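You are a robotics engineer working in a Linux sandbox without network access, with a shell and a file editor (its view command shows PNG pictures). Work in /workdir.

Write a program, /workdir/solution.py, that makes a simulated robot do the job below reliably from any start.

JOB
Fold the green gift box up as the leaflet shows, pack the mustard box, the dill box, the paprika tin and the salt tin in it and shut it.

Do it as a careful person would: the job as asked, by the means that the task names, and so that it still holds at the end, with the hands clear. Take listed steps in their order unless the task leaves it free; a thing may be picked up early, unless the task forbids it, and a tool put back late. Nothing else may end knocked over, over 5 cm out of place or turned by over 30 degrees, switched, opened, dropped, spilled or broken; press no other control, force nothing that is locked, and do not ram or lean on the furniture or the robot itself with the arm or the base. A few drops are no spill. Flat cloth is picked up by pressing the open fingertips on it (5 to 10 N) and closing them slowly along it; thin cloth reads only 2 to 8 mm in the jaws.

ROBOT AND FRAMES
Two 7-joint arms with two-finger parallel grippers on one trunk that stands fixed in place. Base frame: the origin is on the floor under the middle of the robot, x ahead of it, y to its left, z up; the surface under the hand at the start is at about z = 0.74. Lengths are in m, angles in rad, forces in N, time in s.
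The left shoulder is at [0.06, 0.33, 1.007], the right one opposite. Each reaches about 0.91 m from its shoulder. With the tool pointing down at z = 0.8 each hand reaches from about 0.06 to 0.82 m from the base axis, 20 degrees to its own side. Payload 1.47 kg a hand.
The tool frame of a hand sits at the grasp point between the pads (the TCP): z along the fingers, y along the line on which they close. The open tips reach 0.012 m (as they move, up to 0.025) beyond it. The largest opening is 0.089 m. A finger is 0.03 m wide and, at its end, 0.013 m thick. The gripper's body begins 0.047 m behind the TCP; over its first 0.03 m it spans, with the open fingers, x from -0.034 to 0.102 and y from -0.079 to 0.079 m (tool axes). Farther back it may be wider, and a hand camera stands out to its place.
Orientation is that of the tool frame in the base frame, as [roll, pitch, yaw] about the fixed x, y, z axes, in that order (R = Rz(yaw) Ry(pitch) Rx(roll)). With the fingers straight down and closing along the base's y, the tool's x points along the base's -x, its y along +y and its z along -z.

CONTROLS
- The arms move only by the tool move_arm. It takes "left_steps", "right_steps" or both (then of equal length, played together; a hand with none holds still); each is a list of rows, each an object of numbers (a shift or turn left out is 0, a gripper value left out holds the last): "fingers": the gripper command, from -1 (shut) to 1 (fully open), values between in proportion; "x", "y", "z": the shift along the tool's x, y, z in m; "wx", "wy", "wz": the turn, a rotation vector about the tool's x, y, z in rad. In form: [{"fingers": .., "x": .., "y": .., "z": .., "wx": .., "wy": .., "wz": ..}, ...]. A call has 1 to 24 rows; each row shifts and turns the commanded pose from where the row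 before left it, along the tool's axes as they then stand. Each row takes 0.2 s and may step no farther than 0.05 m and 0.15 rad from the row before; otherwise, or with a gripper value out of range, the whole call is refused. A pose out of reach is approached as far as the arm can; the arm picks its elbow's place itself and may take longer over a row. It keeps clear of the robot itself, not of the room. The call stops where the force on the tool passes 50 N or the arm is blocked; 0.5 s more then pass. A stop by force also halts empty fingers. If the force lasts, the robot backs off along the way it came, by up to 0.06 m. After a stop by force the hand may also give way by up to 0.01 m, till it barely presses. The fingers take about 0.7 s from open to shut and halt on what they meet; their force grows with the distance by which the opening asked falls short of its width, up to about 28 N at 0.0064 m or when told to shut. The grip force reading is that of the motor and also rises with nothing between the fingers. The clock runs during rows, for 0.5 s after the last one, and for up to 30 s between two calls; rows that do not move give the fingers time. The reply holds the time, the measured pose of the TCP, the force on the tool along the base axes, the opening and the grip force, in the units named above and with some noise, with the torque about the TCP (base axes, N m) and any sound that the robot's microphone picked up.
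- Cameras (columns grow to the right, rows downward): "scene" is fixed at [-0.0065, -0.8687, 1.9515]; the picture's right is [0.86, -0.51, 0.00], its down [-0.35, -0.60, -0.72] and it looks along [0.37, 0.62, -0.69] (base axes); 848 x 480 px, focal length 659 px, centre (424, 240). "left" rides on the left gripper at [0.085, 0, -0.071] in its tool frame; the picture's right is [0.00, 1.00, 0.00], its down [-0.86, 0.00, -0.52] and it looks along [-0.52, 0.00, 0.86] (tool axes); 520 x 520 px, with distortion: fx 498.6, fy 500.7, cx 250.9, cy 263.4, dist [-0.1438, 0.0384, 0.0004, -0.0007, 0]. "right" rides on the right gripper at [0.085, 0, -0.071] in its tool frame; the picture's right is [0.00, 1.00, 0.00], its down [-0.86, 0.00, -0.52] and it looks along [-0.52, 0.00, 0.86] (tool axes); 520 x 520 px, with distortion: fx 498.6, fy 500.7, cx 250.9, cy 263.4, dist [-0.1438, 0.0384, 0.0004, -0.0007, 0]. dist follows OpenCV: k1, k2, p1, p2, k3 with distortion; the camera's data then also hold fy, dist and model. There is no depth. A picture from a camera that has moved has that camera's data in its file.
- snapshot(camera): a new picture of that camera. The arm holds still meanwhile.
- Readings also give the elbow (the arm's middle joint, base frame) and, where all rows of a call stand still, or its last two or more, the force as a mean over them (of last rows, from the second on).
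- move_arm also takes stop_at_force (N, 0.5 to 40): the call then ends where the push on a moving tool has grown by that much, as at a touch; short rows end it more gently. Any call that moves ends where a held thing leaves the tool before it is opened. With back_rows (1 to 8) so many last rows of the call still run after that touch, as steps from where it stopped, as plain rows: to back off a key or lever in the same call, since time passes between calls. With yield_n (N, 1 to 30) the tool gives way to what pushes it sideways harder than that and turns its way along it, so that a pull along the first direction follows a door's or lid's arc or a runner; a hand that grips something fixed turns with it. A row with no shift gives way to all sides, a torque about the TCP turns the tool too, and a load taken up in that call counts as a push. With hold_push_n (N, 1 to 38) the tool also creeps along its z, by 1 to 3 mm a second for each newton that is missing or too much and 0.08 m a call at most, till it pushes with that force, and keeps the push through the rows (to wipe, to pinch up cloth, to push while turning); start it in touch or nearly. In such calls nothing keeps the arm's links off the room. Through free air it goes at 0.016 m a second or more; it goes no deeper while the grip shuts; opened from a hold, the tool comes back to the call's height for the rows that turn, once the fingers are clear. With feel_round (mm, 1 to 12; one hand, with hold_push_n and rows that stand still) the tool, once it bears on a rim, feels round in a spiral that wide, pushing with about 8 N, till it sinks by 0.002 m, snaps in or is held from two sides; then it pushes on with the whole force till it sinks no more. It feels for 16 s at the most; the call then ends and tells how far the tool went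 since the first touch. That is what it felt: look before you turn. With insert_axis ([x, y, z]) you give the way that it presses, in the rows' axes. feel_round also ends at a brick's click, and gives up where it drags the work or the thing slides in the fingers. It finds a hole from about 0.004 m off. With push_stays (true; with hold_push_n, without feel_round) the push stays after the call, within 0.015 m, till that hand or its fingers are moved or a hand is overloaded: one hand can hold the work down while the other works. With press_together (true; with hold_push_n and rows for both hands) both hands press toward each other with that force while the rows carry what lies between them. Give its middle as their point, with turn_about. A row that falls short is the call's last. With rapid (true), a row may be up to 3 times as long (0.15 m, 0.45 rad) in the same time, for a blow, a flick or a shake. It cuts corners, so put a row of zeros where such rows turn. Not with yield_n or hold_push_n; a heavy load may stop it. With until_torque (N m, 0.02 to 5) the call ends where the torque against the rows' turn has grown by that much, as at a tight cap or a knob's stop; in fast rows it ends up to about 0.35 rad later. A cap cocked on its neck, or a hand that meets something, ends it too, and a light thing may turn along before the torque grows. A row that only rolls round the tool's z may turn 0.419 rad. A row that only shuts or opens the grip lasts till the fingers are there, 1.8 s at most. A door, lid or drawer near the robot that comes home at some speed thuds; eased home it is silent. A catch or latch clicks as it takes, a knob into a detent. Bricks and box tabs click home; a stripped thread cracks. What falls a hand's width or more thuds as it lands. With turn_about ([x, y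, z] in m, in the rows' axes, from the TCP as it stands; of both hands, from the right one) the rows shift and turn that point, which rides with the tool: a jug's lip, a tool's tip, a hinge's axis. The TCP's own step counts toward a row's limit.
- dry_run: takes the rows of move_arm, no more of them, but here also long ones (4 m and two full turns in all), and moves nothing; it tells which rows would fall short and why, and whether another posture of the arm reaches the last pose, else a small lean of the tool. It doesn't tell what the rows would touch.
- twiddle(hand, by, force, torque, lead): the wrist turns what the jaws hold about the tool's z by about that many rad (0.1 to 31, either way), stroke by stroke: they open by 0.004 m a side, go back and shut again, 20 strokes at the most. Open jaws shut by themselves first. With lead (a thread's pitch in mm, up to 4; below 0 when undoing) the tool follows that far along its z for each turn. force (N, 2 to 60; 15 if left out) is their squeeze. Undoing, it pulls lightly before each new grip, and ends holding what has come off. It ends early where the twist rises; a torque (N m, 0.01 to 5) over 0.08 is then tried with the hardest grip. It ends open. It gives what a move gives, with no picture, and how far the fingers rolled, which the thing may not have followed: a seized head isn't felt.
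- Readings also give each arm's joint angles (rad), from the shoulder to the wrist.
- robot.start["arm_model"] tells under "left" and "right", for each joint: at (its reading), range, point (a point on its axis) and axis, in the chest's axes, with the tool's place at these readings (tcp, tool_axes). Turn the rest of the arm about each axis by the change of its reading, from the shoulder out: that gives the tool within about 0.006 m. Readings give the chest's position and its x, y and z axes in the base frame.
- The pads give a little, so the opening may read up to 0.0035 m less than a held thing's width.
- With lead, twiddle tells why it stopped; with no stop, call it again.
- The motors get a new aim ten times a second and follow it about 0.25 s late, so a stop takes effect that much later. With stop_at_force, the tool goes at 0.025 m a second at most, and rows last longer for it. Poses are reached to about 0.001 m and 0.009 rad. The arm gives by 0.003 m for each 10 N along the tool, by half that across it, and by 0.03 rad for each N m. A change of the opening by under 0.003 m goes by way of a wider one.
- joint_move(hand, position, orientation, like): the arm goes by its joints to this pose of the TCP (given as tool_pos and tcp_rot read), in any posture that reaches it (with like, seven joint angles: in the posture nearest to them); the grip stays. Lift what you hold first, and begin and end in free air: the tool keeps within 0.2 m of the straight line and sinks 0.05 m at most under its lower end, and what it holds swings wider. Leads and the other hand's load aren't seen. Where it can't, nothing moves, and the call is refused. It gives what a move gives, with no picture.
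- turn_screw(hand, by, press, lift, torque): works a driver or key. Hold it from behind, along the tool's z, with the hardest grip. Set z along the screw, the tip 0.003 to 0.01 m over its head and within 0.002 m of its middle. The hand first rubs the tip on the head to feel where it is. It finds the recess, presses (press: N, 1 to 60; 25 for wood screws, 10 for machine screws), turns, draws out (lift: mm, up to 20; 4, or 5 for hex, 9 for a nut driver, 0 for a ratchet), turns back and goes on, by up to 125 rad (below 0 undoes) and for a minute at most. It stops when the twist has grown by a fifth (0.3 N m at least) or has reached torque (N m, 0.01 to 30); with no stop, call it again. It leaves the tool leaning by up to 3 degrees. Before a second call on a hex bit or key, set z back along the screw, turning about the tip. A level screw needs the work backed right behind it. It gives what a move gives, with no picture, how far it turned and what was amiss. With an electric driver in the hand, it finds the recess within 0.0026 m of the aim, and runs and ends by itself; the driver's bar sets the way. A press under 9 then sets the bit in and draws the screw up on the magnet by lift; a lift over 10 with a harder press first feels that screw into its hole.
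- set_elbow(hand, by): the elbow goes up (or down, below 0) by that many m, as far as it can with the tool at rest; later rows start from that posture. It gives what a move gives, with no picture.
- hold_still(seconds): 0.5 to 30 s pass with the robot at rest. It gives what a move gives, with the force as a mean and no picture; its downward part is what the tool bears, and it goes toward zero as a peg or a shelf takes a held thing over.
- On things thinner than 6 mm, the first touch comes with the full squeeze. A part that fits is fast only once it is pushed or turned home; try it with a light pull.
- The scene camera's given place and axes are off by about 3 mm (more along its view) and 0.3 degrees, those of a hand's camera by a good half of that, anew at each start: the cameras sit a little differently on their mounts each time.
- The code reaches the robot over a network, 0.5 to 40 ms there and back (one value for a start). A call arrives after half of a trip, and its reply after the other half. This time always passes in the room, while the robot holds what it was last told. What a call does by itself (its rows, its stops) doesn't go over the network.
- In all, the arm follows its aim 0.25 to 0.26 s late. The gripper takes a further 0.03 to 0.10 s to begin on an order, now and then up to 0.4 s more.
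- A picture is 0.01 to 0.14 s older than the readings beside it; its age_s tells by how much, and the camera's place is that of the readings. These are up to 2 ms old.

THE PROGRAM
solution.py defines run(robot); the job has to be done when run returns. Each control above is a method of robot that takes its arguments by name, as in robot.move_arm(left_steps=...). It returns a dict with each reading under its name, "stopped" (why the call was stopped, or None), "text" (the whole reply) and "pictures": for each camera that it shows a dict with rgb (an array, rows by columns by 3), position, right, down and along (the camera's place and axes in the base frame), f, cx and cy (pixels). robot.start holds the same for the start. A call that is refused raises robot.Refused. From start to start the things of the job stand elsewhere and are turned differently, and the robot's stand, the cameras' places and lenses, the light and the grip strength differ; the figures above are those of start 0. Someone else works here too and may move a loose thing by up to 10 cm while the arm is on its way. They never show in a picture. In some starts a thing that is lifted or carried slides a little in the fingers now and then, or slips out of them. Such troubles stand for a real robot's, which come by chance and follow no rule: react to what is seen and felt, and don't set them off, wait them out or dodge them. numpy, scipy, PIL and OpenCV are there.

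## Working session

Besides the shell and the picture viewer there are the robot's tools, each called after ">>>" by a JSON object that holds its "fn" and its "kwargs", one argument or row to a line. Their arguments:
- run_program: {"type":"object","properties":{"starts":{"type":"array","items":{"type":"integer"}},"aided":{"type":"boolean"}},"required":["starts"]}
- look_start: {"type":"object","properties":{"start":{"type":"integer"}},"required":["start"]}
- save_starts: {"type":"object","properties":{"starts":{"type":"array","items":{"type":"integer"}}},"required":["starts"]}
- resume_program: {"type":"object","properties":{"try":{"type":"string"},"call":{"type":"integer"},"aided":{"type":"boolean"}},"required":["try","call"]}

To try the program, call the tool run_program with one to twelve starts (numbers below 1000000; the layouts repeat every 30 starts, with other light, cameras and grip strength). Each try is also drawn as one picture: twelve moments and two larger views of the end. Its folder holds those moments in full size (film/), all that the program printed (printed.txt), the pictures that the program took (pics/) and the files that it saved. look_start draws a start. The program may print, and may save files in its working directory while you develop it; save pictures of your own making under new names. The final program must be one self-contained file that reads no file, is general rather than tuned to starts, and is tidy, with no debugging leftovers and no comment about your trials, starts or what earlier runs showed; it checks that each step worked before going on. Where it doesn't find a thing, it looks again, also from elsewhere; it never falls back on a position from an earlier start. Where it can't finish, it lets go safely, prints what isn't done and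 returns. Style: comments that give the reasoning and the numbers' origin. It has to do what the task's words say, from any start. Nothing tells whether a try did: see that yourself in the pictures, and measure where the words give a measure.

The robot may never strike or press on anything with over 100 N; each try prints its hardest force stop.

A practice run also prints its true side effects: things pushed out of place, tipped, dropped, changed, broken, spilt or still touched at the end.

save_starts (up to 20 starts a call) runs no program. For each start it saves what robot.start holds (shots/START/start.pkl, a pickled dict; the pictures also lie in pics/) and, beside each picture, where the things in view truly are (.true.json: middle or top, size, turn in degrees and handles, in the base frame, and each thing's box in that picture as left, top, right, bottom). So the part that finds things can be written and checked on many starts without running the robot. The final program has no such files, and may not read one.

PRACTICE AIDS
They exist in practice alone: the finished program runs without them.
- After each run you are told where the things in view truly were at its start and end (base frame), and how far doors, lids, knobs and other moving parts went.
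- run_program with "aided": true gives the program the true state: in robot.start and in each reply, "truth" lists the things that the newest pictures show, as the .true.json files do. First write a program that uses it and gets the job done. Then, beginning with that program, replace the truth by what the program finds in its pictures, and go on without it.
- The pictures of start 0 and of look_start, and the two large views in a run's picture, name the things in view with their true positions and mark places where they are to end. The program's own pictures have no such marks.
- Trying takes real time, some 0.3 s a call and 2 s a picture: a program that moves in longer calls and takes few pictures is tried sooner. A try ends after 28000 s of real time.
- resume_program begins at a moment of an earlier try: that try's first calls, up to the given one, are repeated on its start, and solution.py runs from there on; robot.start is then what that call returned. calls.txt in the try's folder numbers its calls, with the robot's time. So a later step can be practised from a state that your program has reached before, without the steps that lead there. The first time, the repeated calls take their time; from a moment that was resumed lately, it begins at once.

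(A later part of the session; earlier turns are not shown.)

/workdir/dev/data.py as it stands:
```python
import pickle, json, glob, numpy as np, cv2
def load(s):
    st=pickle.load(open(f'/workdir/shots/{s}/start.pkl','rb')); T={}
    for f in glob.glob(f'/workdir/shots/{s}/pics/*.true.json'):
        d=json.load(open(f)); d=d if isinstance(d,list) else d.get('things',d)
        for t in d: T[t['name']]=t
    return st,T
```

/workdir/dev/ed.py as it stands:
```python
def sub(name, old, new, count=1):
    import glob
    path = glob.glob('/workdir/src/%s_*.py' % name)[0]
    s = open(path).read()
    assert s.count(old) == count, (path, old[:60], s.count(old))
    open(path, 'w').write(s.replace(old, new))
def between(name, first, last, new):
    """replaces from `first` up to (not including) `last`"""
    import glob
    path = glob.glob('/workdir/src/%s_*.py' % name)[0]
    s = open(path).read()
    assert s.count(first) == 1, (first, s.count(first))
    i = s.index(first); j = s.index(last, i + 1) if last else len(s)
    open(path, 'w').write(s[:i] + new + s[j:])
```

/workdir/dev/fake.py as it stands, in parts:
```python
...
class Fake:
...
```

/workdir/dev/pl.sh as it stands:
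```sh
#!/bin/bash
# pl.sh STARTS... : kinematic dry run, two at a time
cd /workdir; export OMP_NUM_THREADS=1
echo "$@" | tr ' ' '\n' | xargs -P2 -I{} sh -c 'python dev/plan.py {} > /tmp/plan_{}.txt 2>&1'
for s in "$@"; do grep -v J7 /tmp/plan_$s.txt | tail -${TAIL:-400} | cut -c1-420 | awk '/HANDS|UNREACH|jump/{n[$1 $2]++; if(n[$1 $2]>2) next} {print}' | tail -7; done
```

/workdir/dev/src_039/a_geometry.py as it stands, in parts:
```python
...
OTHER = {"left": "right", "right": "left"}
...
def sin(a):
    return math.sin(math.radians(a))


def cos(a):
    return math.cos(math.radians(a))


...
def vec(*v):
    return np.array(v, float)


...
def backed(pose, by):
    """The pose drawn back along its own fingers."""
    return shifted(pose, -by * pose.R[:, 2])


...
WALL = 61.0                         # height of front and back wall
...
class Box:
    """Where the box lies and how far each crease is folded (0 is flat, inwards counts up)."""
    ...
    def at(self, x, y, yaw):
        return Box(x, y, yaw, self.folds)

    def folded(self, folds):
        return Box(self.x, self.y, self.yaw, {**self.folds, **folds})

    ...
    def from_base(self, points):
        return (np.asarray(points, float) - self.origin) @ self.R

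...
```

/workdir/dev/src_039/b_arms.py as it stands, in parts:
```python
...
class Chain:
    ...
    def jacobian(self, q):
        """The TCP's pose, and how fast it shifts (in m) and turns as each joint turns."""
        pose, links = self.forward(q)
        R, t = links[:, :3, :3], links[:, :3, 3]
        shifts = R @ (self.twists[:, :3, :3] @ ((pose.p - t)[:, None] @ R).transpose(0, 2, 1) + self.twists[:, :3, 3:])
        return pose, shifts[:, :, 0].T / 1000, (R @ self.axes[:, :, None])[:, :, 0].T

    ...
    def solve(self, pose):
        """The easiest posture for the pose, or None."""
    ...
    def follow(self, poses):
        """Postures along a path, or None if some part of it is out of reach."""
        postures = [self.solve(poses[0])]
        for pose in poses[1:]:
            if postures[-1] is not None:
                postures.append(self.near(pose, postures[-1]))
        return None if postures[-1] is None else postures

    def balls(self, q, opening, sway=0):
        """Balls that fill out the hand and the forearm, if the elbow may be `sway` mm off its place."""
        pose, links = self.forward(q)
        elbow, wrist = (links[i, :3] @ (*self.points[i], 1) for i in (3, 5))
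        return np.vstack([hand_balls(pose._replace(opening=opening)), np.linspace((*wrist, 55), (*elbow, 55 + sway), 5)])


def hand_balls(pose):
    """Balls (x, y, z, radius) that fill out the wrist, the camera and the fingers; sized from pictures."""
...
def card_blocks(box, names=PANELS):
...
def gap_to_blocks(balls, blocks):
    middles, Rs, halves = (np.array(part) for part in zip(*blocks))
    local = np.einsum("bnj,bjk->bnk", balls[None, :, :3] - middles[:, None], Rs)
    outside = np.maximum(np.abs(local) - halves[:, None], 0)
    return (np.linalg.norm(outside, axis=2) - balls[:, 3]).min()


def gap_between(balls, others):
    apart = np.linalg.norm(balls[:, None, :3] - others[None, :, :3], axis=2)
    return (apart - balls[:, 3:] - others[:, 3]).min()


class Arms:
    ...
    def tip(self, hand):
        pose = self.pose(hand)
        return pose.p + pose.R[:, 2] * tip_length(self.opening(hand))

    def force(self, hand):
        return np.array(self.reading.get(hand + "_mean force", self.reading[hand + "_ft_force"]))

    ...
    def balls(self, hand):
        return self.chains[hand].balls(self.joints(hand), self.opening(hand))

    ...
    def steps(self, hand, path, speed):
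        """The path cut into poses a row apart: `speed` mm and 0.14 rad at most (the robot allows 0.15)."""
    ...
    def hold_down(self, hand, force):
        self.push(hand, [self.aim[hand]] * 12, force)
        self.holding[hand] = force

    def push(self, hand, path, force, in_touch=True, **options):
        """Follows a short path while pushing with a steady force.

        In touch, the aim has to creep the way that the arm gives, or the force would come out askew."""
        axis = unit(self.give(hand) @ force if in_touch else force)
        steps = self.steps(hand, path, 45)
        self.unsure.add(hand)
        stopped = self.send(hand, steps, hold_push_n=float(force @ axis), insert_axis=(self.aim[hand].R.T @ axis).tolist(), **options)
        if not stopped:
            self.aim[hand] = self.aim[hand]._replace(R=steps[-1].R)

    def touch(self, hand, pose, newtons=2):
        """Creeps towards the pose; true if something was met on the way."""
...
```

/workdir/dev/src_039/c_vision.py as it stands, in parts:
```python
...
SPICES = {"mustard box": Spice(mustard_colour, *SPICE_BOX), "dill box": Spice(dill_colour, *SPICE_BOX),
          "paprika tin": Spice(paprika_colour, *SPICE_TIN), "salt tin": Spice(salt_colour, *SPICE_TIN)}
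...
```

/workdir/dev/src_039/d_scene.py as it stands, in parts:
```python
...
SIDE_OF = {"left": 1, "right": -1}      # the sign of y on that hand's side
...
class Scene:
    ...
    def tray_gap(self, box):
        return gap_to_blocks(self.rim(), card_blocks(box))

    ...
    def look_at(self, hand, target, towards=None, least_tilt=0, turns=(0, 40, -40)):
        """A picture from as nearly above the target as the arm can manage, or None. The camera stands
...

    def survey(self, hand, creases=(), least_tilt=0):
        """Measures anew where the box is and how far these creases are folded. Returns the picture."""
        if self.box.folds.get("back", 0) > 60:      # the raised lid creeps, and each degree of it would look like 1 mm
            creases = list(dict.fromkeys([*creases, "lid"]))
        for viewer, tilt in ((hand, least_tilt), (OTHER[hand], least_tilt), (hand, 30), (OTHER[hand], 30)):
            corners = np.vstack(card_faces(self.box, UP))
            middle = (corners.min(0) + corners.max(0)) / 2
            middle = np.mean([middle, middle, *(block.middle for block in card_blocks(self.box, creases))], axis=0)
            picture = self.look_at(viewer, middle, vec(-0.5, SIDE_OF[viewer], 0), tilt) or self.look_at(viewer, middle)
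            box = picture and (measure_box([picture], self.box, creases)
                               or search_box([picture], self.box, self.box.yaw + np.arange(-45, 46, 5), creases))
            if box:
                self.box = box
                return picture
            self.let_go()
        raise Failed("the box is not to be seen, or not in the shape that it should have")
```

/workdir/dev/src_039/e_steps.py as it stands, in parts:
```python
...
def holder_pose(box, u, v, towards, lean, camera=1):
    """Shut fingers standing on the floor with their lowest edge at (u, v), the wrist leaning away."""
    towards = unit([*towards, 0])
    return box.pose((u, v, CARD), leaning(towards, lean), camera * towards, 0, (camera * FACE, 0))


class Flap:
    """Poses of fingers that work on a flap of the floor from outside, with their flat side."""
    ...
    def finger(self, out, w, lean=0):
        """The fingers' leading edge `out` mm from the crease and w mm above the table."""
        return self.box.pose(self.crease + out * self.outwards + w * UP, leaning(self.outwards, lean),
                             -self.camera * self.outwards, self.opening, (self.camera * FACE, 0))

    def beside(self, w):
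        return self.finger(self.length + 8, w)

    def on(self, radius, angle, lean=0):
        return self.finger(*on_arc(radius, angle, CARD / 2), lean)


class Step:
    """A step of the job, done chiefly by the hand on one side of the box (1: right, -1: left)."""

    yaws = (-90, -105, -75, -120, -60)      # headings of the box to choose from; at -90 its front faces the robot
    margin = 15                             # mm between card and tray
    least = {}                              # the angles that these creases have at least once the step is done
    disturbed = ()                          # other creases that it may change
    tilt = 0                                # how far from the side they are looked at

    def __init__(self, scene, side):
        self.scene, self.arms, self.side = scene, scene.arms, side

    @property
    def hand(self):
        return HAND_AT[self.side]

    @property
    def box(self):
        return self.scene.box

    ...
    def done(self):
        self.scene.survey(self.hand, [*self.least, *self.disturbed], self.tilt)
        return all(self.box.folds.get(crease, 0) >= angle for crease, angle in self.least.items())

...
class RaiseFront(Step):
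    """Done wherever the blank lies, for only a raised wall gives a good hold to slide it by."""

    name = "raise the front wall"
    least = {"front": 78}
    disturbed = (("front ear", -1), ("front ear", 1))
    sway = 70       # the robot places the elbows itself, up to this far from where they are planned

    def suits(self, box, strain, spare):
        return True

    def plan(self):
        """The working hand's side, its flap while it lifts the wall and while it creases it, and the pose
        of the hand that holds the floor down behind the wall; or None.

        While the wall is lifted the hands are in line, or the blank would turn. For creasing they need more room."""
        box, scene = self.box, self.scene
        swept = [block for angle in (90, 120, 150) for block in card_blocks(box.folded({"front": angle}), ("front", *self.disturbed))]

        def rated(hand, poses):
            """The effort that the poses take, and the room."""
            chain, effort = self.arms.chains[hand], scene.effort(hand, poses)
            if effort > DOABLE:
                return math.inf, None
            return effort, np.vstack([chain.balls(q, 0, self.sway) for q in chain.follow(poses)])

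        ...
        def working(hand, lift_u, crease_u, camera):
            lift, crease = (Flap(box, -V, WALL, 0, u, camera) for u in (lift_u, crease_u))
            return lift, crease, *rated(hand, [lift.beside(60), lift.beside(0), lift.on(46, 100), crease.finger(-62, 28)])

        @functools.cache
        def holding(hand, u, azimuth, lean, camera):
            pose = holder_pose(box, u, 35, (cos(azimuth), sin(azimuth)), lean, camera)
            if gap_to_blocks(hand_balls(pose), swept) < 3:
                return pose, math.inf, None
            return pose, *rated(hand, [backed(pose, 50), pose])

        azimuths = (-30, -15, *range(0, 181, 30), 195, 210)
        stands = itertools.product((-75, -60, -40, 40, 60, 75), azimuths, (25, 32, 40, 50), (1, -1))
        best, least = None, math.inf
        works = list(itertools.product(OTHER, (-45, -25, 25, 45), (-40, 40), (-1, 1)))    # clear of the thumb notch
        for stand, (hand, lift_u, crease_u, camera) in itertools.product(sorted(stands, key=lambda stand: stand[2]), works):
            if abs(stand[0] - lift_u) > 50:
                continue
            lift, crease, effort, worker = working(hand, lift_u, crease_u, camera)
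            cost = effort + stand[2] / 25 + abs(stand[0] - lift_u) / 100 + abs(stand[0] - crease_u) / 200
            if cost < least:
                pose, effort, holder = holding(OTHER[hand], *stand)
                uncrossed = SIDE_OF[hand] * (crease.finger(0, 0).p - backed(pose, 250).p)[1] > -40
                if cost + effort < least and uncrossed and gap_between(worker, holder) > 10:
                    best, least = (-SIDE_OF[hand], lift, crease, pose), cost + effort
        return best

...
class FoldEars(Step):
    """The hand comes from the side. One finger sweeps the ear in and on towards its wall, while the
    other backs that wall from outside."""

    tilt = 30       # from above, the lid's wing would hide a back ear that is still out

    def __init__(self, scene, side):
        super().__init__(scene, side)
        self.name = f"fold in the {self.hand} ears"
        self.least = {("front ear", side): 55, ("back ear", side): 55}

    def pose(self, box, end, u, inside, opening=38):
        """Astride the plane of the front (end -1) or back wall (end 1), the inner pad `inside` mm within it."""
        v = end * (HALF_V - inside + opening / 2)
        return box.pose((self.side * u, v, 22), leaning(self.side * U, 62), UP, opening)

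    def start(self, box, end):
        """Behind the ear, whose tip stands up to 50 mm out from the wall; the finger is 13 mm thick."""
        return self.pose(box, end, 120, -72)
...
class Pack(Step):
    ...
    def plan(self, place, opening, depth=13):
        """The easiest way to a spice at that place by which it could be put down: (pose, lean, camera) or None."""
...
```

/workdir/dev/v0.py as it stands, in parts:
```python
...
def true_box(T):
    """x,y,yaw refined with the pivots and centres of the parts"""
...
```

```bash
cd /workdir; ls runs/038_start3; cat runs/038_start3/printed.txt | tail -3; grep -rh -i "hardest" runs/03*/*.txt | head; grep -h -B1 -A2 "STOP.*limit" runs/03[4-9]*/log.txt | cut -c1-150 | head -70
```

```text
calls.txt
film
film.png
kept.pkl
log.txt
pics
printed.txt
solution.py
states.pkl
The box is folded, packed and shut.
   TEXT stops so far: 1, the hardest at 50 N
   TEXT stops so far: 1, the hardest at 50 N
   TEXT stops so far: 1, the hardest at 65 N
   TEXT stops so far: 1, the hardest at 50 N
   TEXT stops so far: 1, the hardest at 50 N
   TEXT stops so far: 4, the hardest at 50 N
   TEXT stops so far: 1, the hardest at 50 N
   TEXT stops so far: 1, the hardest at 50 N
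   TEXT stops so far: 1, the hardest at 50 N
   TEXT stops so far: 1, the hardest at 50 N
   TEXT stopped in row 3 (left hand): the force on the tool passed its limit at 50 N (the readings are from after the stop); the commanded pose is now
   STOP stopped in row 3 (left hand): the force on the tool passed its limit at 50 N (the readings are from 
376 t847 move<reach:1761 l 10,-58,82 F -1,-3,8 o47 H-0 box 32,16,-2,90 m@21,5,36/89 d@98,2,36/89 p@92,-19,27/89 s@43,-18,27/89 l=46 tf=-15
FAILED the left hand was stopped in row 3 (left hand): the force on the tool passed its limit at 50 N (the readings are from after the stop); the comm
--
   TEXT stopped in row 7 (left hand): the force on the tool passed its limit at 50 N (the readings are from after the stop); the commanded pose is now
   STOP stopped in row 7 (left hand): the force on the tool passed its limit at 50 N (the readings are from 
39 t96 move<act:1218 r -37,-25,36 F 0,-1,2 o0 H6 box 0,10,-3,0 lfe=-6 fw=137 rfe=-6
40 t99 push<hold_down:1218 l 47,30,8 F -4,6,32 o0 H3 box 0,10,-3,0 
--
   TEXT stopped in row 3 (left hand): the force on the tool passed its limit at 81 N (the readings are from after the stop); the commanded pose is now
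   STOP stopped in row 3 (left hand): the force on the tool passed its limit at 81 N (the readings are from 
375 t827 move<reach:1761 l 15,-53,79 F -1,-1,6 o49 H1 box 34,24,-1,91 m@24,10,37/91 d@98,11,37/89 p@99,-9,27/90 s@59,-79,9/180 l=45 tf=-16
FAILED the left hand was stopped in row 3 (left hand): the force on the tool passed its limit at 81 N (the readings are from after the stop); the comm
--
   TEXT stopped in row 2 (right hand): the force on the tool passed its limit at 50 N (the readings are from after the stop); the commanded pose is no
   STOP stopped in row 2 (right hand): the force on the tool passed its limit at 50 N (the readings are from
234 t511 move<follow:1427 l -92,-23,27 F 0,0,1 o20 H1 box -2,0,0,0 lwt=94 liw=68
235 t514 push<hold_down:1427 r 40,-2,8 F 1,0,22 o0 H0 box -2,0,0,0 
--
   TEXT stopped in row 7 (left hand): the force on the tool passed its limit at 50 N (the readings are from after the stop); the commanded pose is now
   STOP stopped in row 7 (left hand): the force on the tool passed its limit at 50 N (the readings are from 
43 t111 move<act:1226 r 37,-17,44 F 1,2,6 o0 H1 box 2,5,2,0 rfe=-5 fw=137 lfe=-5
44 t114 push<hold_down:1226 l -30,28,10 F 2,1,32 o0 H7 box 2,5,2,0 
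--
   TEXT stopped in row 7 (left hand): the force on the tool passed its limit at 50 N (the readings are from after the stop); the commanded pose is now
   STOP stopped in row 7 (left hand): the force on the tool passed its limit at 50 N (the readings are from 
39 t102 move<act:1226 r 36,-20,39 F -1,-1,3 o0 H1 box 2,8,3,0 fw=140 lfe=-11 rfe=-11
40 t105 push<hold_down:1226 l -33,30,12 F 0,2,32 o0 H4 box 2,8,3,0 
--
   TEXT stopped in row 4 (right hand): the force on the tool passed its limit at 50 N (the readings are from after the stop); the commanded pose is no
   STOP stopped in row 4 (right hand): the force on the tool passed its limit at 50 N (the readings are from
284 t606 move<follow:1429 l -94,-23,25 F 0,0,0 o23 H2 box -4,-1,0,0 low=89 lwt=97 liw=64
285 t609 push<hold_down:1429 r 39,3,8 F 1,-3,23 o0 H2 box -4,-1,0,0 lwt=95 liw=67
--
   TEXT stopped in row 5 (left hand): the force on the tool passed its limit at 50 N (the readings are from after the stop); the commanded pose is now
   STOP stopped in row 5 (left hand): the force on the tool passed its limit at 50 N (the readings are from 
43 t121 move<act:1227 r 37,-24,42 F 0,-1,4 o0 H3 box 1,5,2,0 rfe=-5 fw=137 lfe=-5
44 t124 push<hold_down:1227 l -30,27,10 F 0,1,33 o0 H3 box 1,5,2,0 
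   STOP stopped in row 4 (left hand): the force on the tool passed its limit at 50 N (the readings are from 
45 t126 move<act:1227 r 37,-14,40 F 0,-1,4 o0 H4 box 2,12,4,0 rfe=-12 fw=140 lfe=-12
46 t128 push<hold_down:1227 l -32,29,10 F -2,2,33 o0 H3 box 2,12,4,0 
--
   TEXT stopped in row 5 (left hand): the force on the tool passed its limit at 50 N (the readings are from after the stop); the commanded pose is now
   STOP stopped in row 5 (left hand): the force on the tool passed its limit at 50 N (the readings are from 
39 t98 move<act:1227 r 37,-25,41 F 1,-1,3 o0 H3 box 2,5,3,0 fw=137 lfe=-5 rfe=-5 row=1
40 t101 push<hold_down:1227 l -33,30,12 F 0,0,33 o0 H3 box 2,5,3,0 lfe=-4 rfe=-4
   STOP stopped in row 4 (left hand): the force on the tool passed its limit at 50 N (the readings are from 
41 t103 move<act:1227 r 36,-16,39 F 0,0,5 o0 H3 box 3,11,4,0 fw=140 lfe=-13 rfe=-13 lbe=1
42 t106 push<hold_down:1227 l -34,32,12 F -2,2,32 o0 H4 box 3,11,4,0 lfe=-12 rfe=-12
--
   TEXT stopped in row 4 (right hand): the force on the tool passed its limit at 50 N (the readings are from after the stop); the commanded pose is no
   STOP stopped in row 4 (right hand): the force on the tool passed its limit at 50 N (the readings are from
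212 t500 move<follow:1430 l -91,-23,25 F 0,-2,4 o23 H2 box -2,-1,-1,0 low=89 lwt=98 liw=63
213 t503 push<hold_down:1430 r 42,-2,8 F 1,-1,22 o0 H0 box -2,-1,-1,0 
--
   TEXT stopped in row 4 (right hand): the force on the tool passed its limit at 50 N (the readings are from after the stop); the commanded pose is no
   STOP stopped in row 4 (right hand): the force on the tool passed its limit at 50 N (the readings are from
119 t275 move<act:1355 l -85,-73,21 F -1,0,0 o18 H-0 box -1,2,-2,0 
120 t278 push<hold_down:1355 r 40,-1,8 F 0,0,22 o0 H0 box -1,2,-2,0 fw=89
--
   TEXT stopped in row 3 (left hand): the force on the tool passed its limit at 50 N (the readings are from after the stop); the commanded pose is now
   STOP stopped in row 3 (left hand): the force on the tool passed its limit at 50 N (the readings are from 
177 t439 move<follow:1436 r 93,-21,30 F 0,0,3 o15 H1 box 0,1,0,0 riw=93 rwt=77
178 t442 push<hold_down:1436 l -43,-3,8 F -1,-2,22 o0 H2 box 0,1,0,0 
--
   TEXT stopped in row 3 (right hand): the force on the tool passed its limit at 50 N (the readings are from after the stop); the commanded pose is no
   STOP stopped in row 3 (right hand): the force on the tool passed its limit at 50 N (the readings are from
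374 t771 move<withdraw:1451 l -99,-24,85 F 0,0,0 o52 H2 box -6,-1,0,0 fw=90 rfe=-68 lwt=11 liw=67
375 t774 push<hold_down:1451 r 38,-7,8 F 2,-1,22 o0 H1 box -6,-1,0,0 
```

```bash
cd /workdir; grep -n -B3 -A3 "blocked" runs/039_start7/log.txt | cut -c1-150 | head -40; sed -n '/^STEP raise/,/^STEP lift the back/p' runs/039_start7/log.txt | tail -22 | cut -c1-140
```

```text
24-18 snap right picture_<reach 
25-19 t59 move<reach:1215 r 65,38,13 F 0,0,1 o0 H1 box 0,0,0,0 
26-   TEXT stops so far: 1
27:   TEXT stopped in row 12 (right hand): the arm was blocked; the commanded pose is now the measured one
28:   STOP stopped in row 12 (right hand): the arm was blocked; the commanded pose is now the measured one
29-20 t63 push<hold_down:1215 r 65,38,13 F 1,-1,4 o0 H1 box 0,0,0,0 
30-21 t65 move<travel:1216 l 25,-141,63 F 1,0,0 o0 H2 box 0,0,0,0 
31:   STOP stopped in row 12 (right hand): the arm was blocked; the commanded pose is now the measured one
32-22 t68 push<hold_down:1216 r 65,38,14 F -1,0,2 o0 H0 box -1,0,0,0 
33-23 t70 move<reach:1216 l 24,-141,12 F 0,0,0 o0 H3 box -1,0,0,0 
34:   STOP stopped in row 12 (right hand): the arm was blocked; the commanded pose is now the measured one
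35-24 t73 push<hold_down:1216 r 65,37,14 F 2,-2,6 o0 H-0 box -1,0,0,0 
36-25 t74 move<find_edge:1219 l 24,-141,5 F -1,0,-1 o0 H3 box -1,1,0,0 
37-26 t77 push<hold_down:1219 r 65,37,13 F -1,5,28 o0 H-1 box -1,1,0,0 
35 t91 push<act:1224 l 23,-130,2 F 0,-1,1 o0 H30 box 0,2,0,0 
36 t92 push<act:1225 l 23,-130,2 F 0,-9,1 o0 H29 box 0,3,0,0 
37 t94 push<lift_edge:1226 l 23,-126,18 F 0,-7,-1 o0 H30 box 0,3,0,0 fw=22
38 t95 push<lift_edge:1226 l 24,-118,32 F 0,-8,0 o0 H30 box 0,3,0,0 fw=37
39 t99 move<act:1227 l -39,-41,41 F 3,-15,12 o0 H28 box 0,10,-4,0 fw=116 rfe=-21
40 t101 move<act:1229 l -38,-13,35 F 2,-18,20 o0 H28 box 2,24,-10,0 fw=130 rfe=-50
41 t102 move<press_down_to:1230 l -38,-13,35 F 2,-18,22 o0 H28 box 2,24,-10,0 
42 t103 move<press_down_to:1230 l -38,-13,35 F 2,-18,22 o0 H28 box 2,24,-10,0 
43 t104 move<press_down_to:1230 l -38,-12,35 F 1,-17,22 o0 H30 box 2,24,-10,0 rfe=-51
44 t106 move<press_down_to:1230 l -38,-12,35 F 1,-16,22 o0 H28 box 2,24,-10,0 
45 t107 move<press_down_to:1230 l -38,-12,35 F 1,-17,22 o0 H27 box 2,24,-10,0 fw=131
46 t108 move<press_down_to:1230 l -38,-12,35 F 1,-16,23 o0 H28 box 2,24,-10,0 
47 t109 move<press_down_to:1230 l -38,-12,35 F 2,-15,21 o0 H28 box 2,24,-10,0 
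48 t116 wait<press_down_to:1230 l -38,-12,35 F 2,-13,21 o0 H29 box 2,24,-10,0 
49 t118 move<act:1231 l -38,-43,109 F -1,1,0 o0 H30 box 2,24,-10,0 fw=130 rfe=-50
50 t120 move<withdraw:1234 r 137,10,77 F -1,0,0 o0 H1 box 3,23,-11,0 fw=78 rfe=-27
51 t125 move<travel:0 r 613,-90,258 F 0,0,0 o0 H-1 box 3,23,-11,0 
52 t128 move<travel:0 r 747,-250,276 F 0,0,0 o0 H0 box 3,23,-11,0 
53 t130 move<travel:0 l 1,-28,345 F 0,0,0 o89 H-0 box 3,23,-11,0 
54 snap left picture_<look_at 
SURVEY 598,324,-96 box 0,0,-1,0 fw=78(78) lfe=-0(-0) rfe=-28(-27) cpu1.3
STEP lift the back wall call 54 cpu27
```

```bash
cd /workdir; grep -l "hardest at [6-9]\|limit at [6-9]" runs/0[23]*/log.txt; grep -B4 -A3 "limit at 65" runs/03*/log.txt | cut -c1-170; for r in 034 036 037 038 039; do echo $r $(cat runs/${r}_*/log.txt | grep -c "STOP.*limit") $(ls -d runs/${r}_* | wc -l) rehold $(cat runs/${r}_*/log.txt | grep -c "push<hold_down"); done
```

```text
runs/031_start29/log.txt
runs/031_start6/log.txt
runs/034_start3/log.txt
runs/031_start29/log.txt-286 t672 move<travel:1351 l -302,-168,288 F 1,0,0 o88 H0 box 0,0,0,0 
runs/031_start29/log.txt-287 t677 move<travel:1351 r 51,-8,67 F 4,1,11 o0 H0 box -16,-1,0,0 rbe=92 row=64 rfe=93 rwt=29 riw=90
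runs/031_start29/log.txt-288 snap right picture_<reach 
runs/031_start29/log.txt-   TEXT stops so far: 1, the hardest at 65 N
runs/031_start29/log.txt:   TEXT stopped in row 3 (right hand): the force on the tool passed its limit at 65 N (the readings are from after the stop); the commanded pose 
runs/031_start29/log.txt:   STOP stopped in row 3 (right hand): the force on the tool passed its limit at 65 N (the readings are from
runs/031_start29/log.txt-289 t678 move<reach:1351 r 33,4,68 F 0,-1,4 o0 H-0 box -33,11,0,0 rfe=97 rwt=26 riw=93
runs/031_start29/log.txt:FAILED the right hand was stopped in row 3 (right hand): the force on the tool passed its limit at 65 N (the readings are from after the stop); t
runs/031_start29/log.txt-290 t680 move<withdraw:0 r 63,-23,158 F 0,0,0 o0 H1 box -33,10,-1,0 rbe=88 row=51 rfe=89 riw=70
runs/031_start29/log.txt-291 t685 move<travel:0 r 577,-198,277 F 0,0,0 o0 H-0 box -33,10,-1,0 
runs/031_start29/log.txt-292 t688 move<travel:0 l -53,2,421 F -1,1,-1 o88 H0 box -33,10,-1,0 
034 4 8 rehold 38
036 3 8 rehold 49
037 5 4 rehold 28
038 2 4 rehold 22
039 1 6 rehold 78
```

```bash
cd /workdir/dev; python - <<'EOF'
from ed import *
sub('b','''        self.push(hand, [self.aim[hand]] * 12, force)
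        self.holding[hand] = force
''','''        """An outstretched arm gives so far that the robot takes it for blocked; it then has to push less."""
        for share in (1, 0.85, 0.7):
            if not self.push(hand, [self.aim[hand]] * 12, share * force, push_stays=True):
                break
        self.holding[hand] = share * force
''',1)
sub('b','''        """Follows a short path while pushing with a steady force.
''','''        """Follows a short path while pushing with a steady force. Returns why it stopped, or None.
''',1)
sub('b','''            self.aim[hand] = self.aim[hand]._replace(R=steps[-1].R)
''','''            self.aim[hand] = self.aim[hand]._replace(R=steps[-1].R)
        return stopped
''',1)
sub('d','''    def survey(self, hand, creases=(), least_tilt=0):
        """Measures anew where the box is and how far these creases are folded. Returns the picture."""
''','''    def survey(self, hand, creases=(), least_tilt=0, seen_from=None):
        """Measures anew where the box is and how far these creases are folded. Returns the picture.
        The camera stands off to the hand's own side, unless a direction in box axes is given."""
''',1)
sub('d','''            picture = self.look_at(viewer, middle, vec(-0.5, SIDE_OF[viewer], 0), tilt) or self.look_at(viewer, middle)
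''','''            towards = vec(-0.5, SIDE_OF[viewer], 0) if seen_from is None else self.box.R @ seen_from
            picture = self.look_at(viewer, middle, towards, tilt) or self.look_at(viewer, middle)
''',1)
sub('e','''    tilt = 0                                # how far from the side they are looked at
''','''    tilt, seen_from = 0, None               # how they are looked at
''',1)
sub('e','''[*self.least, *self.disturbed], self.tilt)''','''[*self.least, *self.disturbed], self.tilt, self.seen_from)''',1)
sub('e','''    tilt = 30       # from above, the lid's wing would hide a back ear that is still out

    def __init__(self, scene, side):
        super().__init__(scene, side)
        self.name = f"fold in the {self.hand} ears"
        self.least = {("front ear", side): 55, ("back ear", side): 55}
''','''    def __init__(self, scene, side):
        super().__init__(scene, side)
        self.name = f"fold in the {self.hand} ears"
        self.least = {("front ear", side): 55, ("back ear", side): 55}
        # From above, an ear that is still out would be edge-on, or hidden by the lid's wing.
        self.tilt, self.seen_from = 30, side * U
''',1)
sub('e','''    least = {"front": 78}
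''','''    least = {"front": 83}       # leaning out farther, it would hold its ears in the way of the side walls
''',1)
sub('e','''for angle in (90, 120, 150) for block''','''for angle in range(80, 161, 10) for block''',1)
sub('e','''gap_to_blocks(hand_balls(pose), swept) < 3''','''gap_to_blocks(hand_balls(pose), swept) < 6''',1)
EOF
cd /workdir; cat > dev/t_raise.py <<'EOF'
import sys,glob,json,time; sys.path.insert(0,'/workdir/dev')
import numpy as np
from fake import Fake
import v0
from data import load
S={}
for f in sorted(glob.glob('/workdir/src/[a-h]_*.py')): exec(compile(open(f).read(),f,'exec'),S)
E=json.load(open('/workdir/dev/edges.json'))
for start in map(int,sys.argv[1:]):
    st,T=load(start); b,_=v0.true_box(T); f=Fake(S,start); sc=S['Scene'](f); sc.box=S['Box'](b.x,b.y,b.yaw); sc.edge=E[str(start)]
    sp={n:np.array([1000*T[n]['centre'][0],1000*T[n]['centre'][1],T[n]['yaw']]) for n in S['SPICES']}
    sc.tray=np.r_[np.mean([p[:2] for p in sp.values()],0),sp['dill box'][2]-3]
    s=S['RaiseFront'](sc,1); t=time.time(); r=s.plan()
    if r is None: print(start,'drag',round(b.x),round(b.y),round(b.yaw)); continue
    z=-r[3].R[:,2]@s.box.R; tip=s.box.from_base(r[3].p+r[3].R[:,2]*24.5); h='right' if r[0]<0 else 'left'
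    q=sc.arms.chains[h].solve(r[3]); J=sc.arms.chains[h].jacobian(q)[1]; give=(J@J.T+0.26*np.eye(3))@[0,0,30]
    print(start,round(b.x),round(b.y),round(b.yaw),'%s a%.0f>%.0f c%d H(%.0f,%.0f) az%.0f l%.0f give%.0f [%.0fs]'%('lr'[r[0]>0],r[1].crease[0],r[2].crease[0],r[1].camera,tip[0],tip[1],np.degrees(np.arctan2(z[1],z[0])),np.degrees(np.arccos(z[2])),np.linalg.norm(give),time.time()-t),flush=True)
EOF
export OMP_NUM_THREADS=1; (python dev/t_raise.py $(seq 0 14) > /tmp/a.txt 2>&1 &  python dev/t_raise.py $(seq 15 29) > /tmp/b.txt 2>&1; wait); cat /tmp/a.txt /tmp/b.txt
```

```text
0 528 245 -97 l a45>40 c1 H(65,29) az30 l40 give29 [7s]
1 494 258 -70 r a-25>40 c-1 H(-29,29) az150 l32 give18 [6s]
2 598 139 -125 l a45>40 c1 H(65,29) az30 l40 give27 [7s]
3 586 224 -137 l a45>-40 c-1 H(53,23) az60 l25 give30 [3s]
4 563 -50 47 r a45>-40 c-1 H(48,28) az30 l25 give25 [5s]
5 560 92 -77 r a-45>40 c-1 H(-48,28) az150 l25 give22 [6s]
6 drag 594 296 -31
7 drag 575 325 -86
8 590 110 -118 l a45>40 c1 H(65,29) az30 l40 give26 [8s]
9 558 166 -75 r a-25>40 c-1 H(-34,24) az120 l32 give20 [6s]
10 600 210 -94 l a25>-40 c1 H(62,35) az0 l32 give32 [2s]
11 505 208 -135 l a45>-40 c-1 H(60,21) az90 l25 give26 [7s]
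12 547 198 -80 r a-25>40 c1 H(-30,29) az150 l40 give20 [7s]
13 576 347 -111 l a25>-40 c1 H(62,35) az-0 l32 give37 [2s]
14 569 252 -98 l a45>40 c1 H(65,29) az30 l40 give31 [3s]
15 548 232 -103 l a45>40 c1 H(65,29) az30 l40 give29 [5s]
16 526 138 35 r a45>-40 c-1 H(48,28) az30 l25 give20 [9s]
17 551 143 -107 l a45>40 c1 H(65,29) az30 l40 give26 [8s]
18 587 82 -92 r a-25>40 c-1 H(-29,29) az150 l32 give24 [6s]
19 498 256 -104 l a45>40 c1 H(65,29) az30 l40 give29 [5s]
20 603 130 -89 r a-25>40 c1 H(-30,29) az150 l40 give23 [5s]
21 582 114 -74 r a-45>40 c-1 H(-48,28) az150 l25 give22 [8s]
22 540 170 -72 r a-25>40 c-1 H(-34,24) az120 l32 give19 [8s]
23 554 260 -86 l a25>-40 c1 H(62,35) az0 l32 give33 [2s]
24 534 258 -84 l a25>-40 c1 H(62,35) az0 l32 give32 [5s]
25 drag 598 339 -68
26 537 115 45 r a25>-40 c-1 H(29,29) az30 l32 give20 [10s]
27 drag 559 319 -82
28 493 157 -104 l a25>-40 c1 H(34,25) az60 l40 give25 [11s]
29 598 102 -66 r a-45>-40 c1 H(-65,29) az150 l40 give22 [6s]
```

```bash
cd /workdir; export OMP_NUM_THREADS=1; sed 's#/workdir/src/#/workdir/dev/src_039/#' dev/t_raise.py > /tmp/t_old.py; (python /tmp/t_old.py $(seq 0 14) > /tmp/a0.txt 2>&1 &  python /tmp/t_old.py $(seq 15 29) > /tmp/b0.txt 2>&1; wait); diff <(cat /tmp/a0.txt /tmp/b0.txt | sed 's/\[.*//') <(cat /tmp/a.txt /tmp/b.txt| sed 's/\[.*//') | grep '^[<>]'; ls -d runs/03*start{13,6,25,27,10,23,24}; grep -l drag_nearer runs/03*/log.txt
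```

```text
< 7 575 325 -86 l a25>-40 c1 H(64,38) az-15 l40 give37 
> 7 drag 575 325 -86
< 27 559 319 -82 l a25>-40 c1 H(64,38) az-15 l40 give36 
> 27 drag 559 319 -82
runs/030_start13
runs/031_start13
runs/031_start6
runs/033_start13
runs/033_start6
runs/036_start10
runs/036_start25
runs/036_start6
runs/037_start25
runs/031_start6/log.txt
runs/033_start6/log.txt
runs/036_start25/log.txt
runs/036_start6/log.txt
runs/037_start25/log.txtls: cannot access 'runs/03*start27': No such file or directory
ls: cannot access 'runs/03*start23': No such file or directory
ls: cannot access 'runs/03*start24': No such file or directory
```

```bash
cd /workdir; dev/pl.sh 6 7 25 27
```

```text
6 t798 cpu31 drag r a-45>-40 c1 H(-65,29) az150 l40 c1[8s] LiftBa-1@95,140,0[6s] FoldEa-1@95,160,-90[1s] m0[0s] d0[0s] p0[1s] s-12[1s] shut0 
  jump left [0.47  0.28  1.028] [-1.18  0.25  0.99 -0.01  0.38 -0.07 -0.23]
7 t796 cpu27 drag l a25>-40 c1 H(62,35) az-0 l32 c1[2s] LiftBa-1@95,180,-0[2s] FoldEa-1@95,320,-75[2s] FoldEa+1@75,280,-90[3s] Pack+1@95,200,-90[0s] m18[0s] d-12[0s] p0[1s] s18[1s] shut55 
25 t311 cpu48 drag drag drag drag !!the blank does not let itself be dragged into reach drag drag drag drag !!the blank does not let itself be dragged into reach drag drag drag drag !!the blank does not let itself be dragged into reach drag drag drag drag !!the blank does not let itself be dragged into reach drag drag drag drag !!the blank does not let itself be dragged into reach Stopped, as the blank does not let i
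27 t782 cpu28 drag l a45>40 c1 H(65,29) az30 l40 c1[6s] LiftBa-1@95,180,0[2s] FoldEa-1@75,240,-90[3s] Pack+1@95,140,-90[0s] m0[0s] d0[0s] p18[1s] s0[1s] shut0 
```

```bash
cd /workdir/dev; python - <<'EOF'
from ed import *
sub('e','''        def holding(hand, u, azimuth, lean, camera):
            pose = holder_pose(box, u, 35, (cos(azimuth), sin(azimuth)), lean, camera)
''','''        def holding(hand, lean, u, v, azimuth, camera):
            pose = holder_pose(box, u, v, (cos(azimuth), sin(azimuth)), lean, camera)
''',1)
between('e','''        stands = itertools.product((-75''','''                uncrossed = ''','''        stands = itertools.product((25, 32, 40, 50), (-75, -60, -40, 40, 60, 75), (35, 50), azimuths, (1, -1))
        works = itertools.product(OTHER, (-45, -25, 25, 45), (-40, 40), (-1, 1))    # clear of the thumb notch
        best, least = None, math.inf
        for stand, (hand, lift_u, crease_u, camera) in itertools.product(stands, works):
            lean, u, v = stand[:3]
            if abs(u - lift_u) > 50:
                continue
            lift, crease, effort, worker = working(hand, lift_u, crease_u, camera)
            cost = effort + lean / 25 + abs(u - lift_u) / 100 + abs(u - crease_u) / 200 + v / 100
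            if cost < least:
                pose, effort, holder = holding(OTHER[hand], *stand)
''')
EOF
cd /workdir; sed -n '/    def plan(self):/,/return best/p' src/e_steps.py | tail -25; export OMP_NUM_THREADS=1; (python dev/t_raise.py $(seq 0 14) > /tmp/a2.txt 2>&1 &  python dev/t_raise.py $(seq 15 29) > /tmp/b2.txt 2>&1; wait); cat /tmp/a2.txt /tmp/b2.txt;  dev/pl.sh 6 7 25 27
```

```text
            return lift, crease, *rated(hand, [lift.beside(60), lift.beside(0), lift.on(46, 100), crease.finger(-62, 28)])

        @functools.cache
        def holding(hand, lean, u, v, azimuth, camera):
            pose = holder_pose(box, u, v, (cos(azimuth), sin(azimuth)), lean, camera)
            if gap_to_blocks(hand_balls(pose), swept) < 6:
                return pose, math.inf, None
            return pose, *rated(hand, [backed(pose, 50), pose])

        azimuths = (-30, -15, *range(0, 181, 30), 195, 210)
        stands = itertools.product((25, 32, 40, 50), (-75, -60, -40, 40, 60, 75), (35, 50), azimuths, (1, -1))
        works = itertools.product(OTHER, (-45, -25, 25, 45), (-40, 40), (-1, 1))    # clear of the thumb notch
        best, least = None, math.inf
        for stand, (hand, lift_u, crease_u, camera) in itertools.product(stands, works):
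            lean, u, v = stand[:3]
            if abs(u - lift_u) > 50:
                continue
            lift, crease, effort, worker = working(hand, lift_u, crease_u, camera)
            cost = effort + lean / 25 + abs(u - lift_u) / 100 + abs(u - crease_u) / 200 + v / 100
            if cost < least:
                pose, effort, holder = holding(OTHER[hand], *stand)
                uncrossed = SIDE_OF[hand] * (crease.finger(0, 0).p - backed(pose, 250).p)[1] > -40
                if cost + effort < least and uncrossed and gap_between(worker, holder) > 10:
                    best, least = (-SIDE_OF[hand], lift, crease, pose), cost + effort
        return best
0 528 245 -97 l a45>40 c1 H(65,29) az30 l40 give29 [9s]
1 494 258 -70 r a-25>40 c-1 H(-29,29) az150 l32 give18 [10s]
2 598 139 -125 l a45>40 c1 H(65,29) az30 l40 give27 [10s]
3 586 224 -137 l a45>-40 c-1 H(33,38) az60 l25 give31 [5s]
4 563 -50 47 r a45>-40 c-1 H(28,43) az30 l25 give24 [10s]
5 560 92 -77 r a-25>40 c-1 H(-33,38) az120 l25 give22 [11s]
6 drag 594 296 -31
7 575 325 -86 l a25>-40 c1 H(63,53) az-15 l32 give38 [2s]
8 590 110 -118 l a45>40 c1 H(65,29) az30 l40 give26 [8s]
9 558 166 -75 l a25>-40 c-1 H(26,50) az-0 l25 give32 [9s]
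10 600 210 -94 l a25>-40 c1 H(61,50) az-0 l25 give33 [3s]
11 505 208 -135 l a45>-40 c-1 H(40,36) az90 l25 give27 [13s]
12 547 198 -80 r a-25>40 c-1 H(-29,44) az150 l32 give21 [11s]
13 576 347 -111 l a25>-40 c1 H(62,35) az-0 l32 give37 [4s]
14 569 252 -98 l a45>40 c1 H(65,29) az30 l40 give31 [5s]
15 548 232 -103 l a45>40 c1 H(65,29) az30 l40 give29 [7s]
16 526 138 35 r a45>-40 c-1 H(28,43) az30 l25 give19 [12s]
17 551 143 -107 l a45>40 c1 H(65,29) az30 l40 give26 [25s]
18 587 82 -92 r a-25>40 c-1 H(-29,29) az150 l32 give24 [21s]
19 498 256 -104 l a45>40 c1 H(65,29) az30 l40 give29 [17s]
20 603 130 -89 r a-25>40 c1 H(-30,29) az150 l40 give23 [15s]
21 582 114 -74 l a25>-40 c-1 H(26,50) az-0 l25 give31 [9s]
22 540 170 -72 r a-25>40 c-1 H(-28,43) az150 l25 give21 [9s]
23 554 260 -86 l a25>-40 c1 H(61,50) az-0 l25 give34 [2s]
24 534 258 -84 l a25>-40 c1 H(61,50) az0 l25 give33 [5s]
25 drag 598 339 -68
26 537 115 45 r a25>-40 c-1 H(26,50) az0 l25 give19 [11s]
27 559 319 -82 l a25>-40 c1 H(63,53) az-15 l32 give37 [4s]
28 493 157 -104 l a25>-40 c1 H(75,36) az90 l25 give24 [31s]
29 598 102 -66 r a-25>40 c1 H(-75,36) az90 l25 give22 [10s]
6 t795 cpu46 drag r a-45>40 c1 H(-40,39) az90 l40 c1[25s] LiftBa-1@95,140,0[3s] FoldEa-1@95,160,-90[0s] m0[0s] d0[0s] p0[0s] s-12[1s] shut0 
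  jump left [0.47  0.28  1.028] [-1.18  0.25  0.99 -0.01  0.38 -0.07 -0.23]
7 t780 cpu17 l a25>-40 c1 H(63,53) az-15 l32 c1[2s] LiftBa-1@95,180,-0[1s] FoldEa-1@95,320,-75[2s] FoldEa+1@75,280,-90[2s] Pack+1@95,200,-90[0s] m18[0s] d-12[0s] p0[1s] s18[0s] shut55 
25 t311 cpu54 drag drag drag drag !!the blank does not let itself be dragged into reach drag drag drag drag !!the blank does not let itself be dragged into reach drag drag drag drag !!the blank does not let itself be dragged into reach drag drag drag drag !!the blank does not let itself be dragged into reach drag drag drag drag !!the blank does not let itself be dragged into reach Stopped, as the blank does not let i
27 t766 cpu18 l a25>-40 c1 H(63,53) az-15 l32 c1[2s] LiftBa-1@95,180,0[1s] FoldEa-1@75,240,-90[2s] Pack+1@95,140,-90[0s] m0[0s] d0[0s] p18[0s] s0[1s] shut0 
```

```bash
cd /workdir/dev; python - <<'EOF'
from ed import *
sub('e','''        def holding(hand, lean, u, v, azimuth, camera):
            pose = holder_pose(box, u, v, (cos(azimuth), sin(azimuth)), lean, camera)
''','''        def holding(hand, lean, u, azimuth, camera):
            pose = holder_pose(box, u, 35, (cos(azimuth), sin(azimuth)), lean, camera)
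''',1)
sub('e',''' (35, 50), azimuths''',''' azimuths''',1)
sub('e','''lean, u, v = stand[:3]''','''lean, u = stand[:2]''',1)
sub('e',''' + v / 100''','',1)
EOF
cd /workdir; grep -h "SURVEY\|TRAY\|BLANK" runs/036_start25/log.txt | head -5; cat > /tmp/t25.py <<'EOF'
import sys,glob,json,time,itertools,math; sys.path.insert(0,'/workdir/dev')
import numpy as np
from fake import Fake
import v0
from data import load
S={}
for f in sorted(glob.glob('/workdir/src/[a-h]_*.py')): exec(compile(open(f).read(),f,'exec'),S)
globals().update({k:v for k,v in S.items() if not k.startswith('__')})
E=json.load(open('/workdir/dev/edges.json'))
start=25
st,T=load(start); b,_=v0.true_box(T); f=Fake(S,start); sc=Scene(f); sc.box=Box(b.x,b.y,b.yaw); sc.edge=E[str(start)]
sp={n:np.array([1000*T[n]['centre'][0],1000*T[n]['centre'][1],T[n]['yaw']]) for n in SPICES}
sc.tray=np.r_[np.mean([p[:2] for p in sp.values()],0),sp['dill box'][2]-3]
print(sc.edge,sc.tray)
box=sc.box
places = (box.at(box.x + x, box.y + y, box.yaw) for x, y in itertools.product(range(-90, 91, 10), repeat=2))
places = sorted(places, key=lambda place: max(np.linalg.norm(place.origin - chain.shoulder) for chain in sc.arms.chains.values()))
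box = next((place for place in places if place.x > sc.edge + 70 and sc.tray_gap(place) > 15), box)
print(box.x,box.y,box.yaw)
swept = [block for angle in range(80, 161, 10) for block in card_blocks(box.folded({"front": angle}), ("front", ("front ear",-1),("front ear",1)))]
for lean,u,az,cam in itertools.product((25, 32, 40, 50), (40, 60, 75), (-30, -15,0,30,60), (1, -1)):
    pose=holder_pose(box,u,35,(cos(az),sin(az)),lean,cam); e=sc.effort('right',[backed(pose,50),pose])
    if e<2.5: print(lean,u,az,cam,'effort %.2f gap %.1f'%(e,gap_to_blocks(hand_balls(pose),swept)))
EOF
OMP_NUM_THREADS=1 python /tmp/t25.py
```

```text
BLANK 598,339,-68 box 0,0,0,0 edge 483.0 [ 0.5  1.5 -0.9] [-3.1 -3.5 -2.9] cpu5
TRAY [664.2 -80.9 168. ] m 1,0 d 2,0 p 1,0 s 0,0 cpu18
SURVEY 568,301,-65 box 0,0,0,0  cpu0.3
SURVEY 567,290,-65 box -1,0,0,0  cpu0.2
SURVEY 557,278,-64 box 0,0,-1,0  cpu0.2
488.0 [662.5 -82.  -12. ]
558.0304521623619 269.0532192780075 -67.63959301396142
25 40 -30 1 effort 1.15 gap -1.6
25 40 -30 -1 effort 1.01 gap 7.4
25 60 -30 1 effort 0.78 gap 0.6
25 60 -30 -1 effort 0.66 gap 7.4
25 75 -30 1 effort 0.59 gap 7.4
25 75 -30 -1 effort 0.46 gap 7.4
25 75 -15 1 effort 1.95 gap 7.0
25 75 -15 -1 effort 1.87 gap 7.0
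32 40 -30 1 effort 0.37 gap -16.0
32 40 -30 -1 effort 0.27 gap 3.3
32 40 -15 1 effort 1.48 gap 3.4
32 40 -15 -1 effort 1.42 gap 3.4
32 60 -30 1 effort 0.32 gap -4.6
32 60 -30 -1 effort 0.24 gap 3.3
32 60 -15 1 effort 1.06 gap 3.4
32 60 -15 -1 effort 1.01 gap 3.4
32 75 -30 1 effort 0.32 gap 3.3
32 75 -30 -1 effort 0.25 gap 3.3
32 75 -15 1 effort 0.86 gap 3.4
32 75 -15 -1 effort 0.82 gap 3.4
40 40 -30 1 effort 0.36 gap -19.6
40 40 -30 -1 effort 0.33 gap -2.5
40 40 -15 1 effort 0.77 gap -2.9
40 40 -15 -1 effort 0.76 gap -2.0
40 60 -30 1 effort 0.35 gap -2.5
40 60 -30 -1 effort 0.34 gap -2.5
40 60 -15 1 effort 0.58 gap -2.0
40 60 -15 -1 effort 0.57 gap -2.0
40 75 -30 1 effort 0.35 gap -2.5
40 75 -30 -1 effort 0.34 gap -2.5
40 75 -15 1 effort 0.46 gap -2.0
40 75 -15 -1 effort 0.46 gap -2.0
50 40 -30 1 effort 0.40 gap -16.2
50 40 -30 -1 effort 0.46 gap -13.8
50 40 -15 1 effort 0.46 gap -10.3
50 40 -15 -1 effort 0.49 gap -10.3
50 60 -30 1 effort 0.40 gap -10.4
50 60 -30 -1 effort 0.46 gap -11.7
50 60 -15 1 effort 0.36 gap -10.3
50 60 -15 -1 effort 0.41 gap -10.3
50 75 -30 1 effort 0.40 gap -10.4
50 75 -30 -1 effort 0.46 gap -10.4
50 75 -15 1 effort 0.35 gap -7.3
50 75 -15 -1 effort 0.41 gap -7.3
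```

```bash
cd /workdir; cat >> /tmp/t25.py <<'EOF'
print()
def room(hand,poses,sway):
    ch=sc.arms.chains[hand]; qs=ch.follow(poses); return np.vstack([ch.balls(q,0,sway) for q in qs]) if qs else None
for lean,u,az,cam in ((25,75,-30,-1),(25,75,-30,1),(28,75,-30,-1),(28,75,-30,1),(28,75,-22,1),(28,75,-22,-1),(32,75,-15,1),(32,75,-30,1),(32,75,-30,-1),(40,75,-15,1)):
    pose=holder_pose(box,u,35,(cos(az),sin(az)),lean,cam); H=room('right',[backed(pose,50),pose],70); out=[]
    for lu,cu,c in itertools.product((25,),(-40,-60),(-1,1)):
        lift,crease=(Flap(box,-V,WALL,0,x,c) for x in (lu,cu)); ps=[lift.beside(60), lift.beside(0), lift.on(46, 100), crease.finger(-62, 28)]
        W=room('left',ps,70)
        if W is not None: out.append('%d,%d e%.1f g%.0f(%.0f)'%(cu,c,sc.effort('left',ps),gap_between(W,H),gap_between(room('left',ps[:3],70),H)))
    print(lean,u,az,cam,'e%.2f g%.1f'%(sc.effort('right',[backed(pose,50),pose]),gap_to_blocks(hand_balls(pose),swept)),*out)
EOF
OMP_NUM_THREADS=1 python /tmp/t25.py | tail -10; sed -n '/^STEP raise/,/^STEP lift the back/p' runs/037_start25/log.txt | tail -16 | cut -c1-140
```

```text
25 75 -30 -1 e0.46 g7.4 -40,-1 e0.3 g-17(-17) -40,1 e0.1 g-17(-17) -60,-1 e0.4 g-17(-17) -60,1 e0.1 g-17(-17)
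25 75 -30 1 e0.59 g7.4 -40,-1 e0.3 g-17(-17) -40,1 e0.1 g-17(-17) -60,-1 e0.4 g-17(-17) -60,1 e0.1 g-17(-17)
28 75 -30 -1 e0.21 g6.0 -40,-1 e0.3 g-19(-19) -40,1 e0.1 g-19(-19) -60,-1 e0.4 g-19(-19) -60,1 e0.1 g-19(-19)
28 75 -30 1 e0.32 g6.0 -40,-1 e0.3 g-19(-19) -40,1 e0.1 g-19(-19) -60,-1 e0.4 g-19(-19) -60,1 e0.1 g-19(-19)
28 75 -22 1 e0.69 g5.6 -40,-1 e0.3 g-11(-11) -40,1 e0.1 g-11(-11) -60,-1 e0.4 g-11(-11) -60,1 e0.1 g-11(-11)
28 75 -22 -1 e0.61 g5.6 -40,-1 e0.3 g-11(-11) -40,1 e0.1 g-13(-13) -60,-1 e0.4 g-11(-11) -60,1 e0.1 g-13(-13)
32 75 -15 1 e0.86 g3.4 -40,-1 e0.3 g-1(-1) -40,1 e0.1 g-1(-1) -60,-1 e0.4 g-1(-1) -60,1 e0.1 g-1(-1)
32 75 -30 1 e0.32 g3.3 -40,-1 e0.3 g-17(-17) -40,1 e0.1 g-17(-17) -60,-1 e0.4 g-17(-17) -60,1 e0.1 g-17(-17)
32 75 -30 -1 e0.25 g3.3 -40,-1 e0.3 g-17(-17) -40,1 e0.1 g-17(-17) -60,-1 e0.4 g-17(-17) -60,1 e0.1 g-17(-17)
40 75 -15 1 e0.46 g-2.0 -40,-1 e0.3 g11(11) -40,1 e0.1 g11(11) -60,-1 e0.4 g11(11) -60,1 e0.1 g11(11)
54 t118 move<act:1219 l 26,-135,25 F 0,0,-1 o0 H32 box -2,3,-1,0 fw=7
55 t120 move<act:1221 l 25,-135,2 F 0,0,0 o0 H31 box -2,3,-1,0 
56 t121 push<act:1222 l 24,-130,2 F 0,-3,2 o0 H32 box -2,3,-1,0 
57 t122 push<act:1223 l 24,-130,3 F -1,-9,1 o0 H31 box -2,3,-1,0 
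58 t124 push<lift_edge:1224 l 24,-127,17 F -2,-8,0 o0 H31 box -2,3,-1,0 fw=21
59 t125 push<lift_edge:1224 l 23,-118,33 F -3,-12,3 o0 H30 box -2,3,-1,0 fw=37
60 t129 move<act:1225 l -38,-41,41 F 2,-9,7 o0 H30 box -3,5,-2,0 fw=123 rfe=-19
61 t131 move<act:1227 l -38,-14,32 F -1,-10,11 o0 H28 box -4,14,-8,0 fw=143 lfe=-15 rfe=-45
62 t137 wait<press_down_to:1228 l -38,-13,31 F 0,-7,8 o0 H29 box -4,14,-8,0 fw=145 lfe=-23 rfe=-46
63 t140 move<act:1229 l -40,-43,109 F 0,-1,0 o0 H29 box -4,14,-8,0 fw=142 lfe=-18 rfe=-42
64 t142 move<withdraw:1232 r 127,6,53 F 1,-1,0 o0 H1 box 10,-1,-9,0 fw=85 lfe=-8 rfe=-23
65 t146 move<travel:0 r 572,-465,275 F 0,0,0 o0 H-0 box 10,-1,-9,0 
66 t149 move<travel:0 l -4,-36,346 F 0,0,0 o89 H-2 box 10,-1,-9,0 
67 snap left picture_<look_at 
SURVEY 559,270,-74 box 0,-1,0,0 fw=85(85) lfe=-9(-8) rfe=-24(-23) cpu1.0
STEP lift the back wall call 67 cpu28
```

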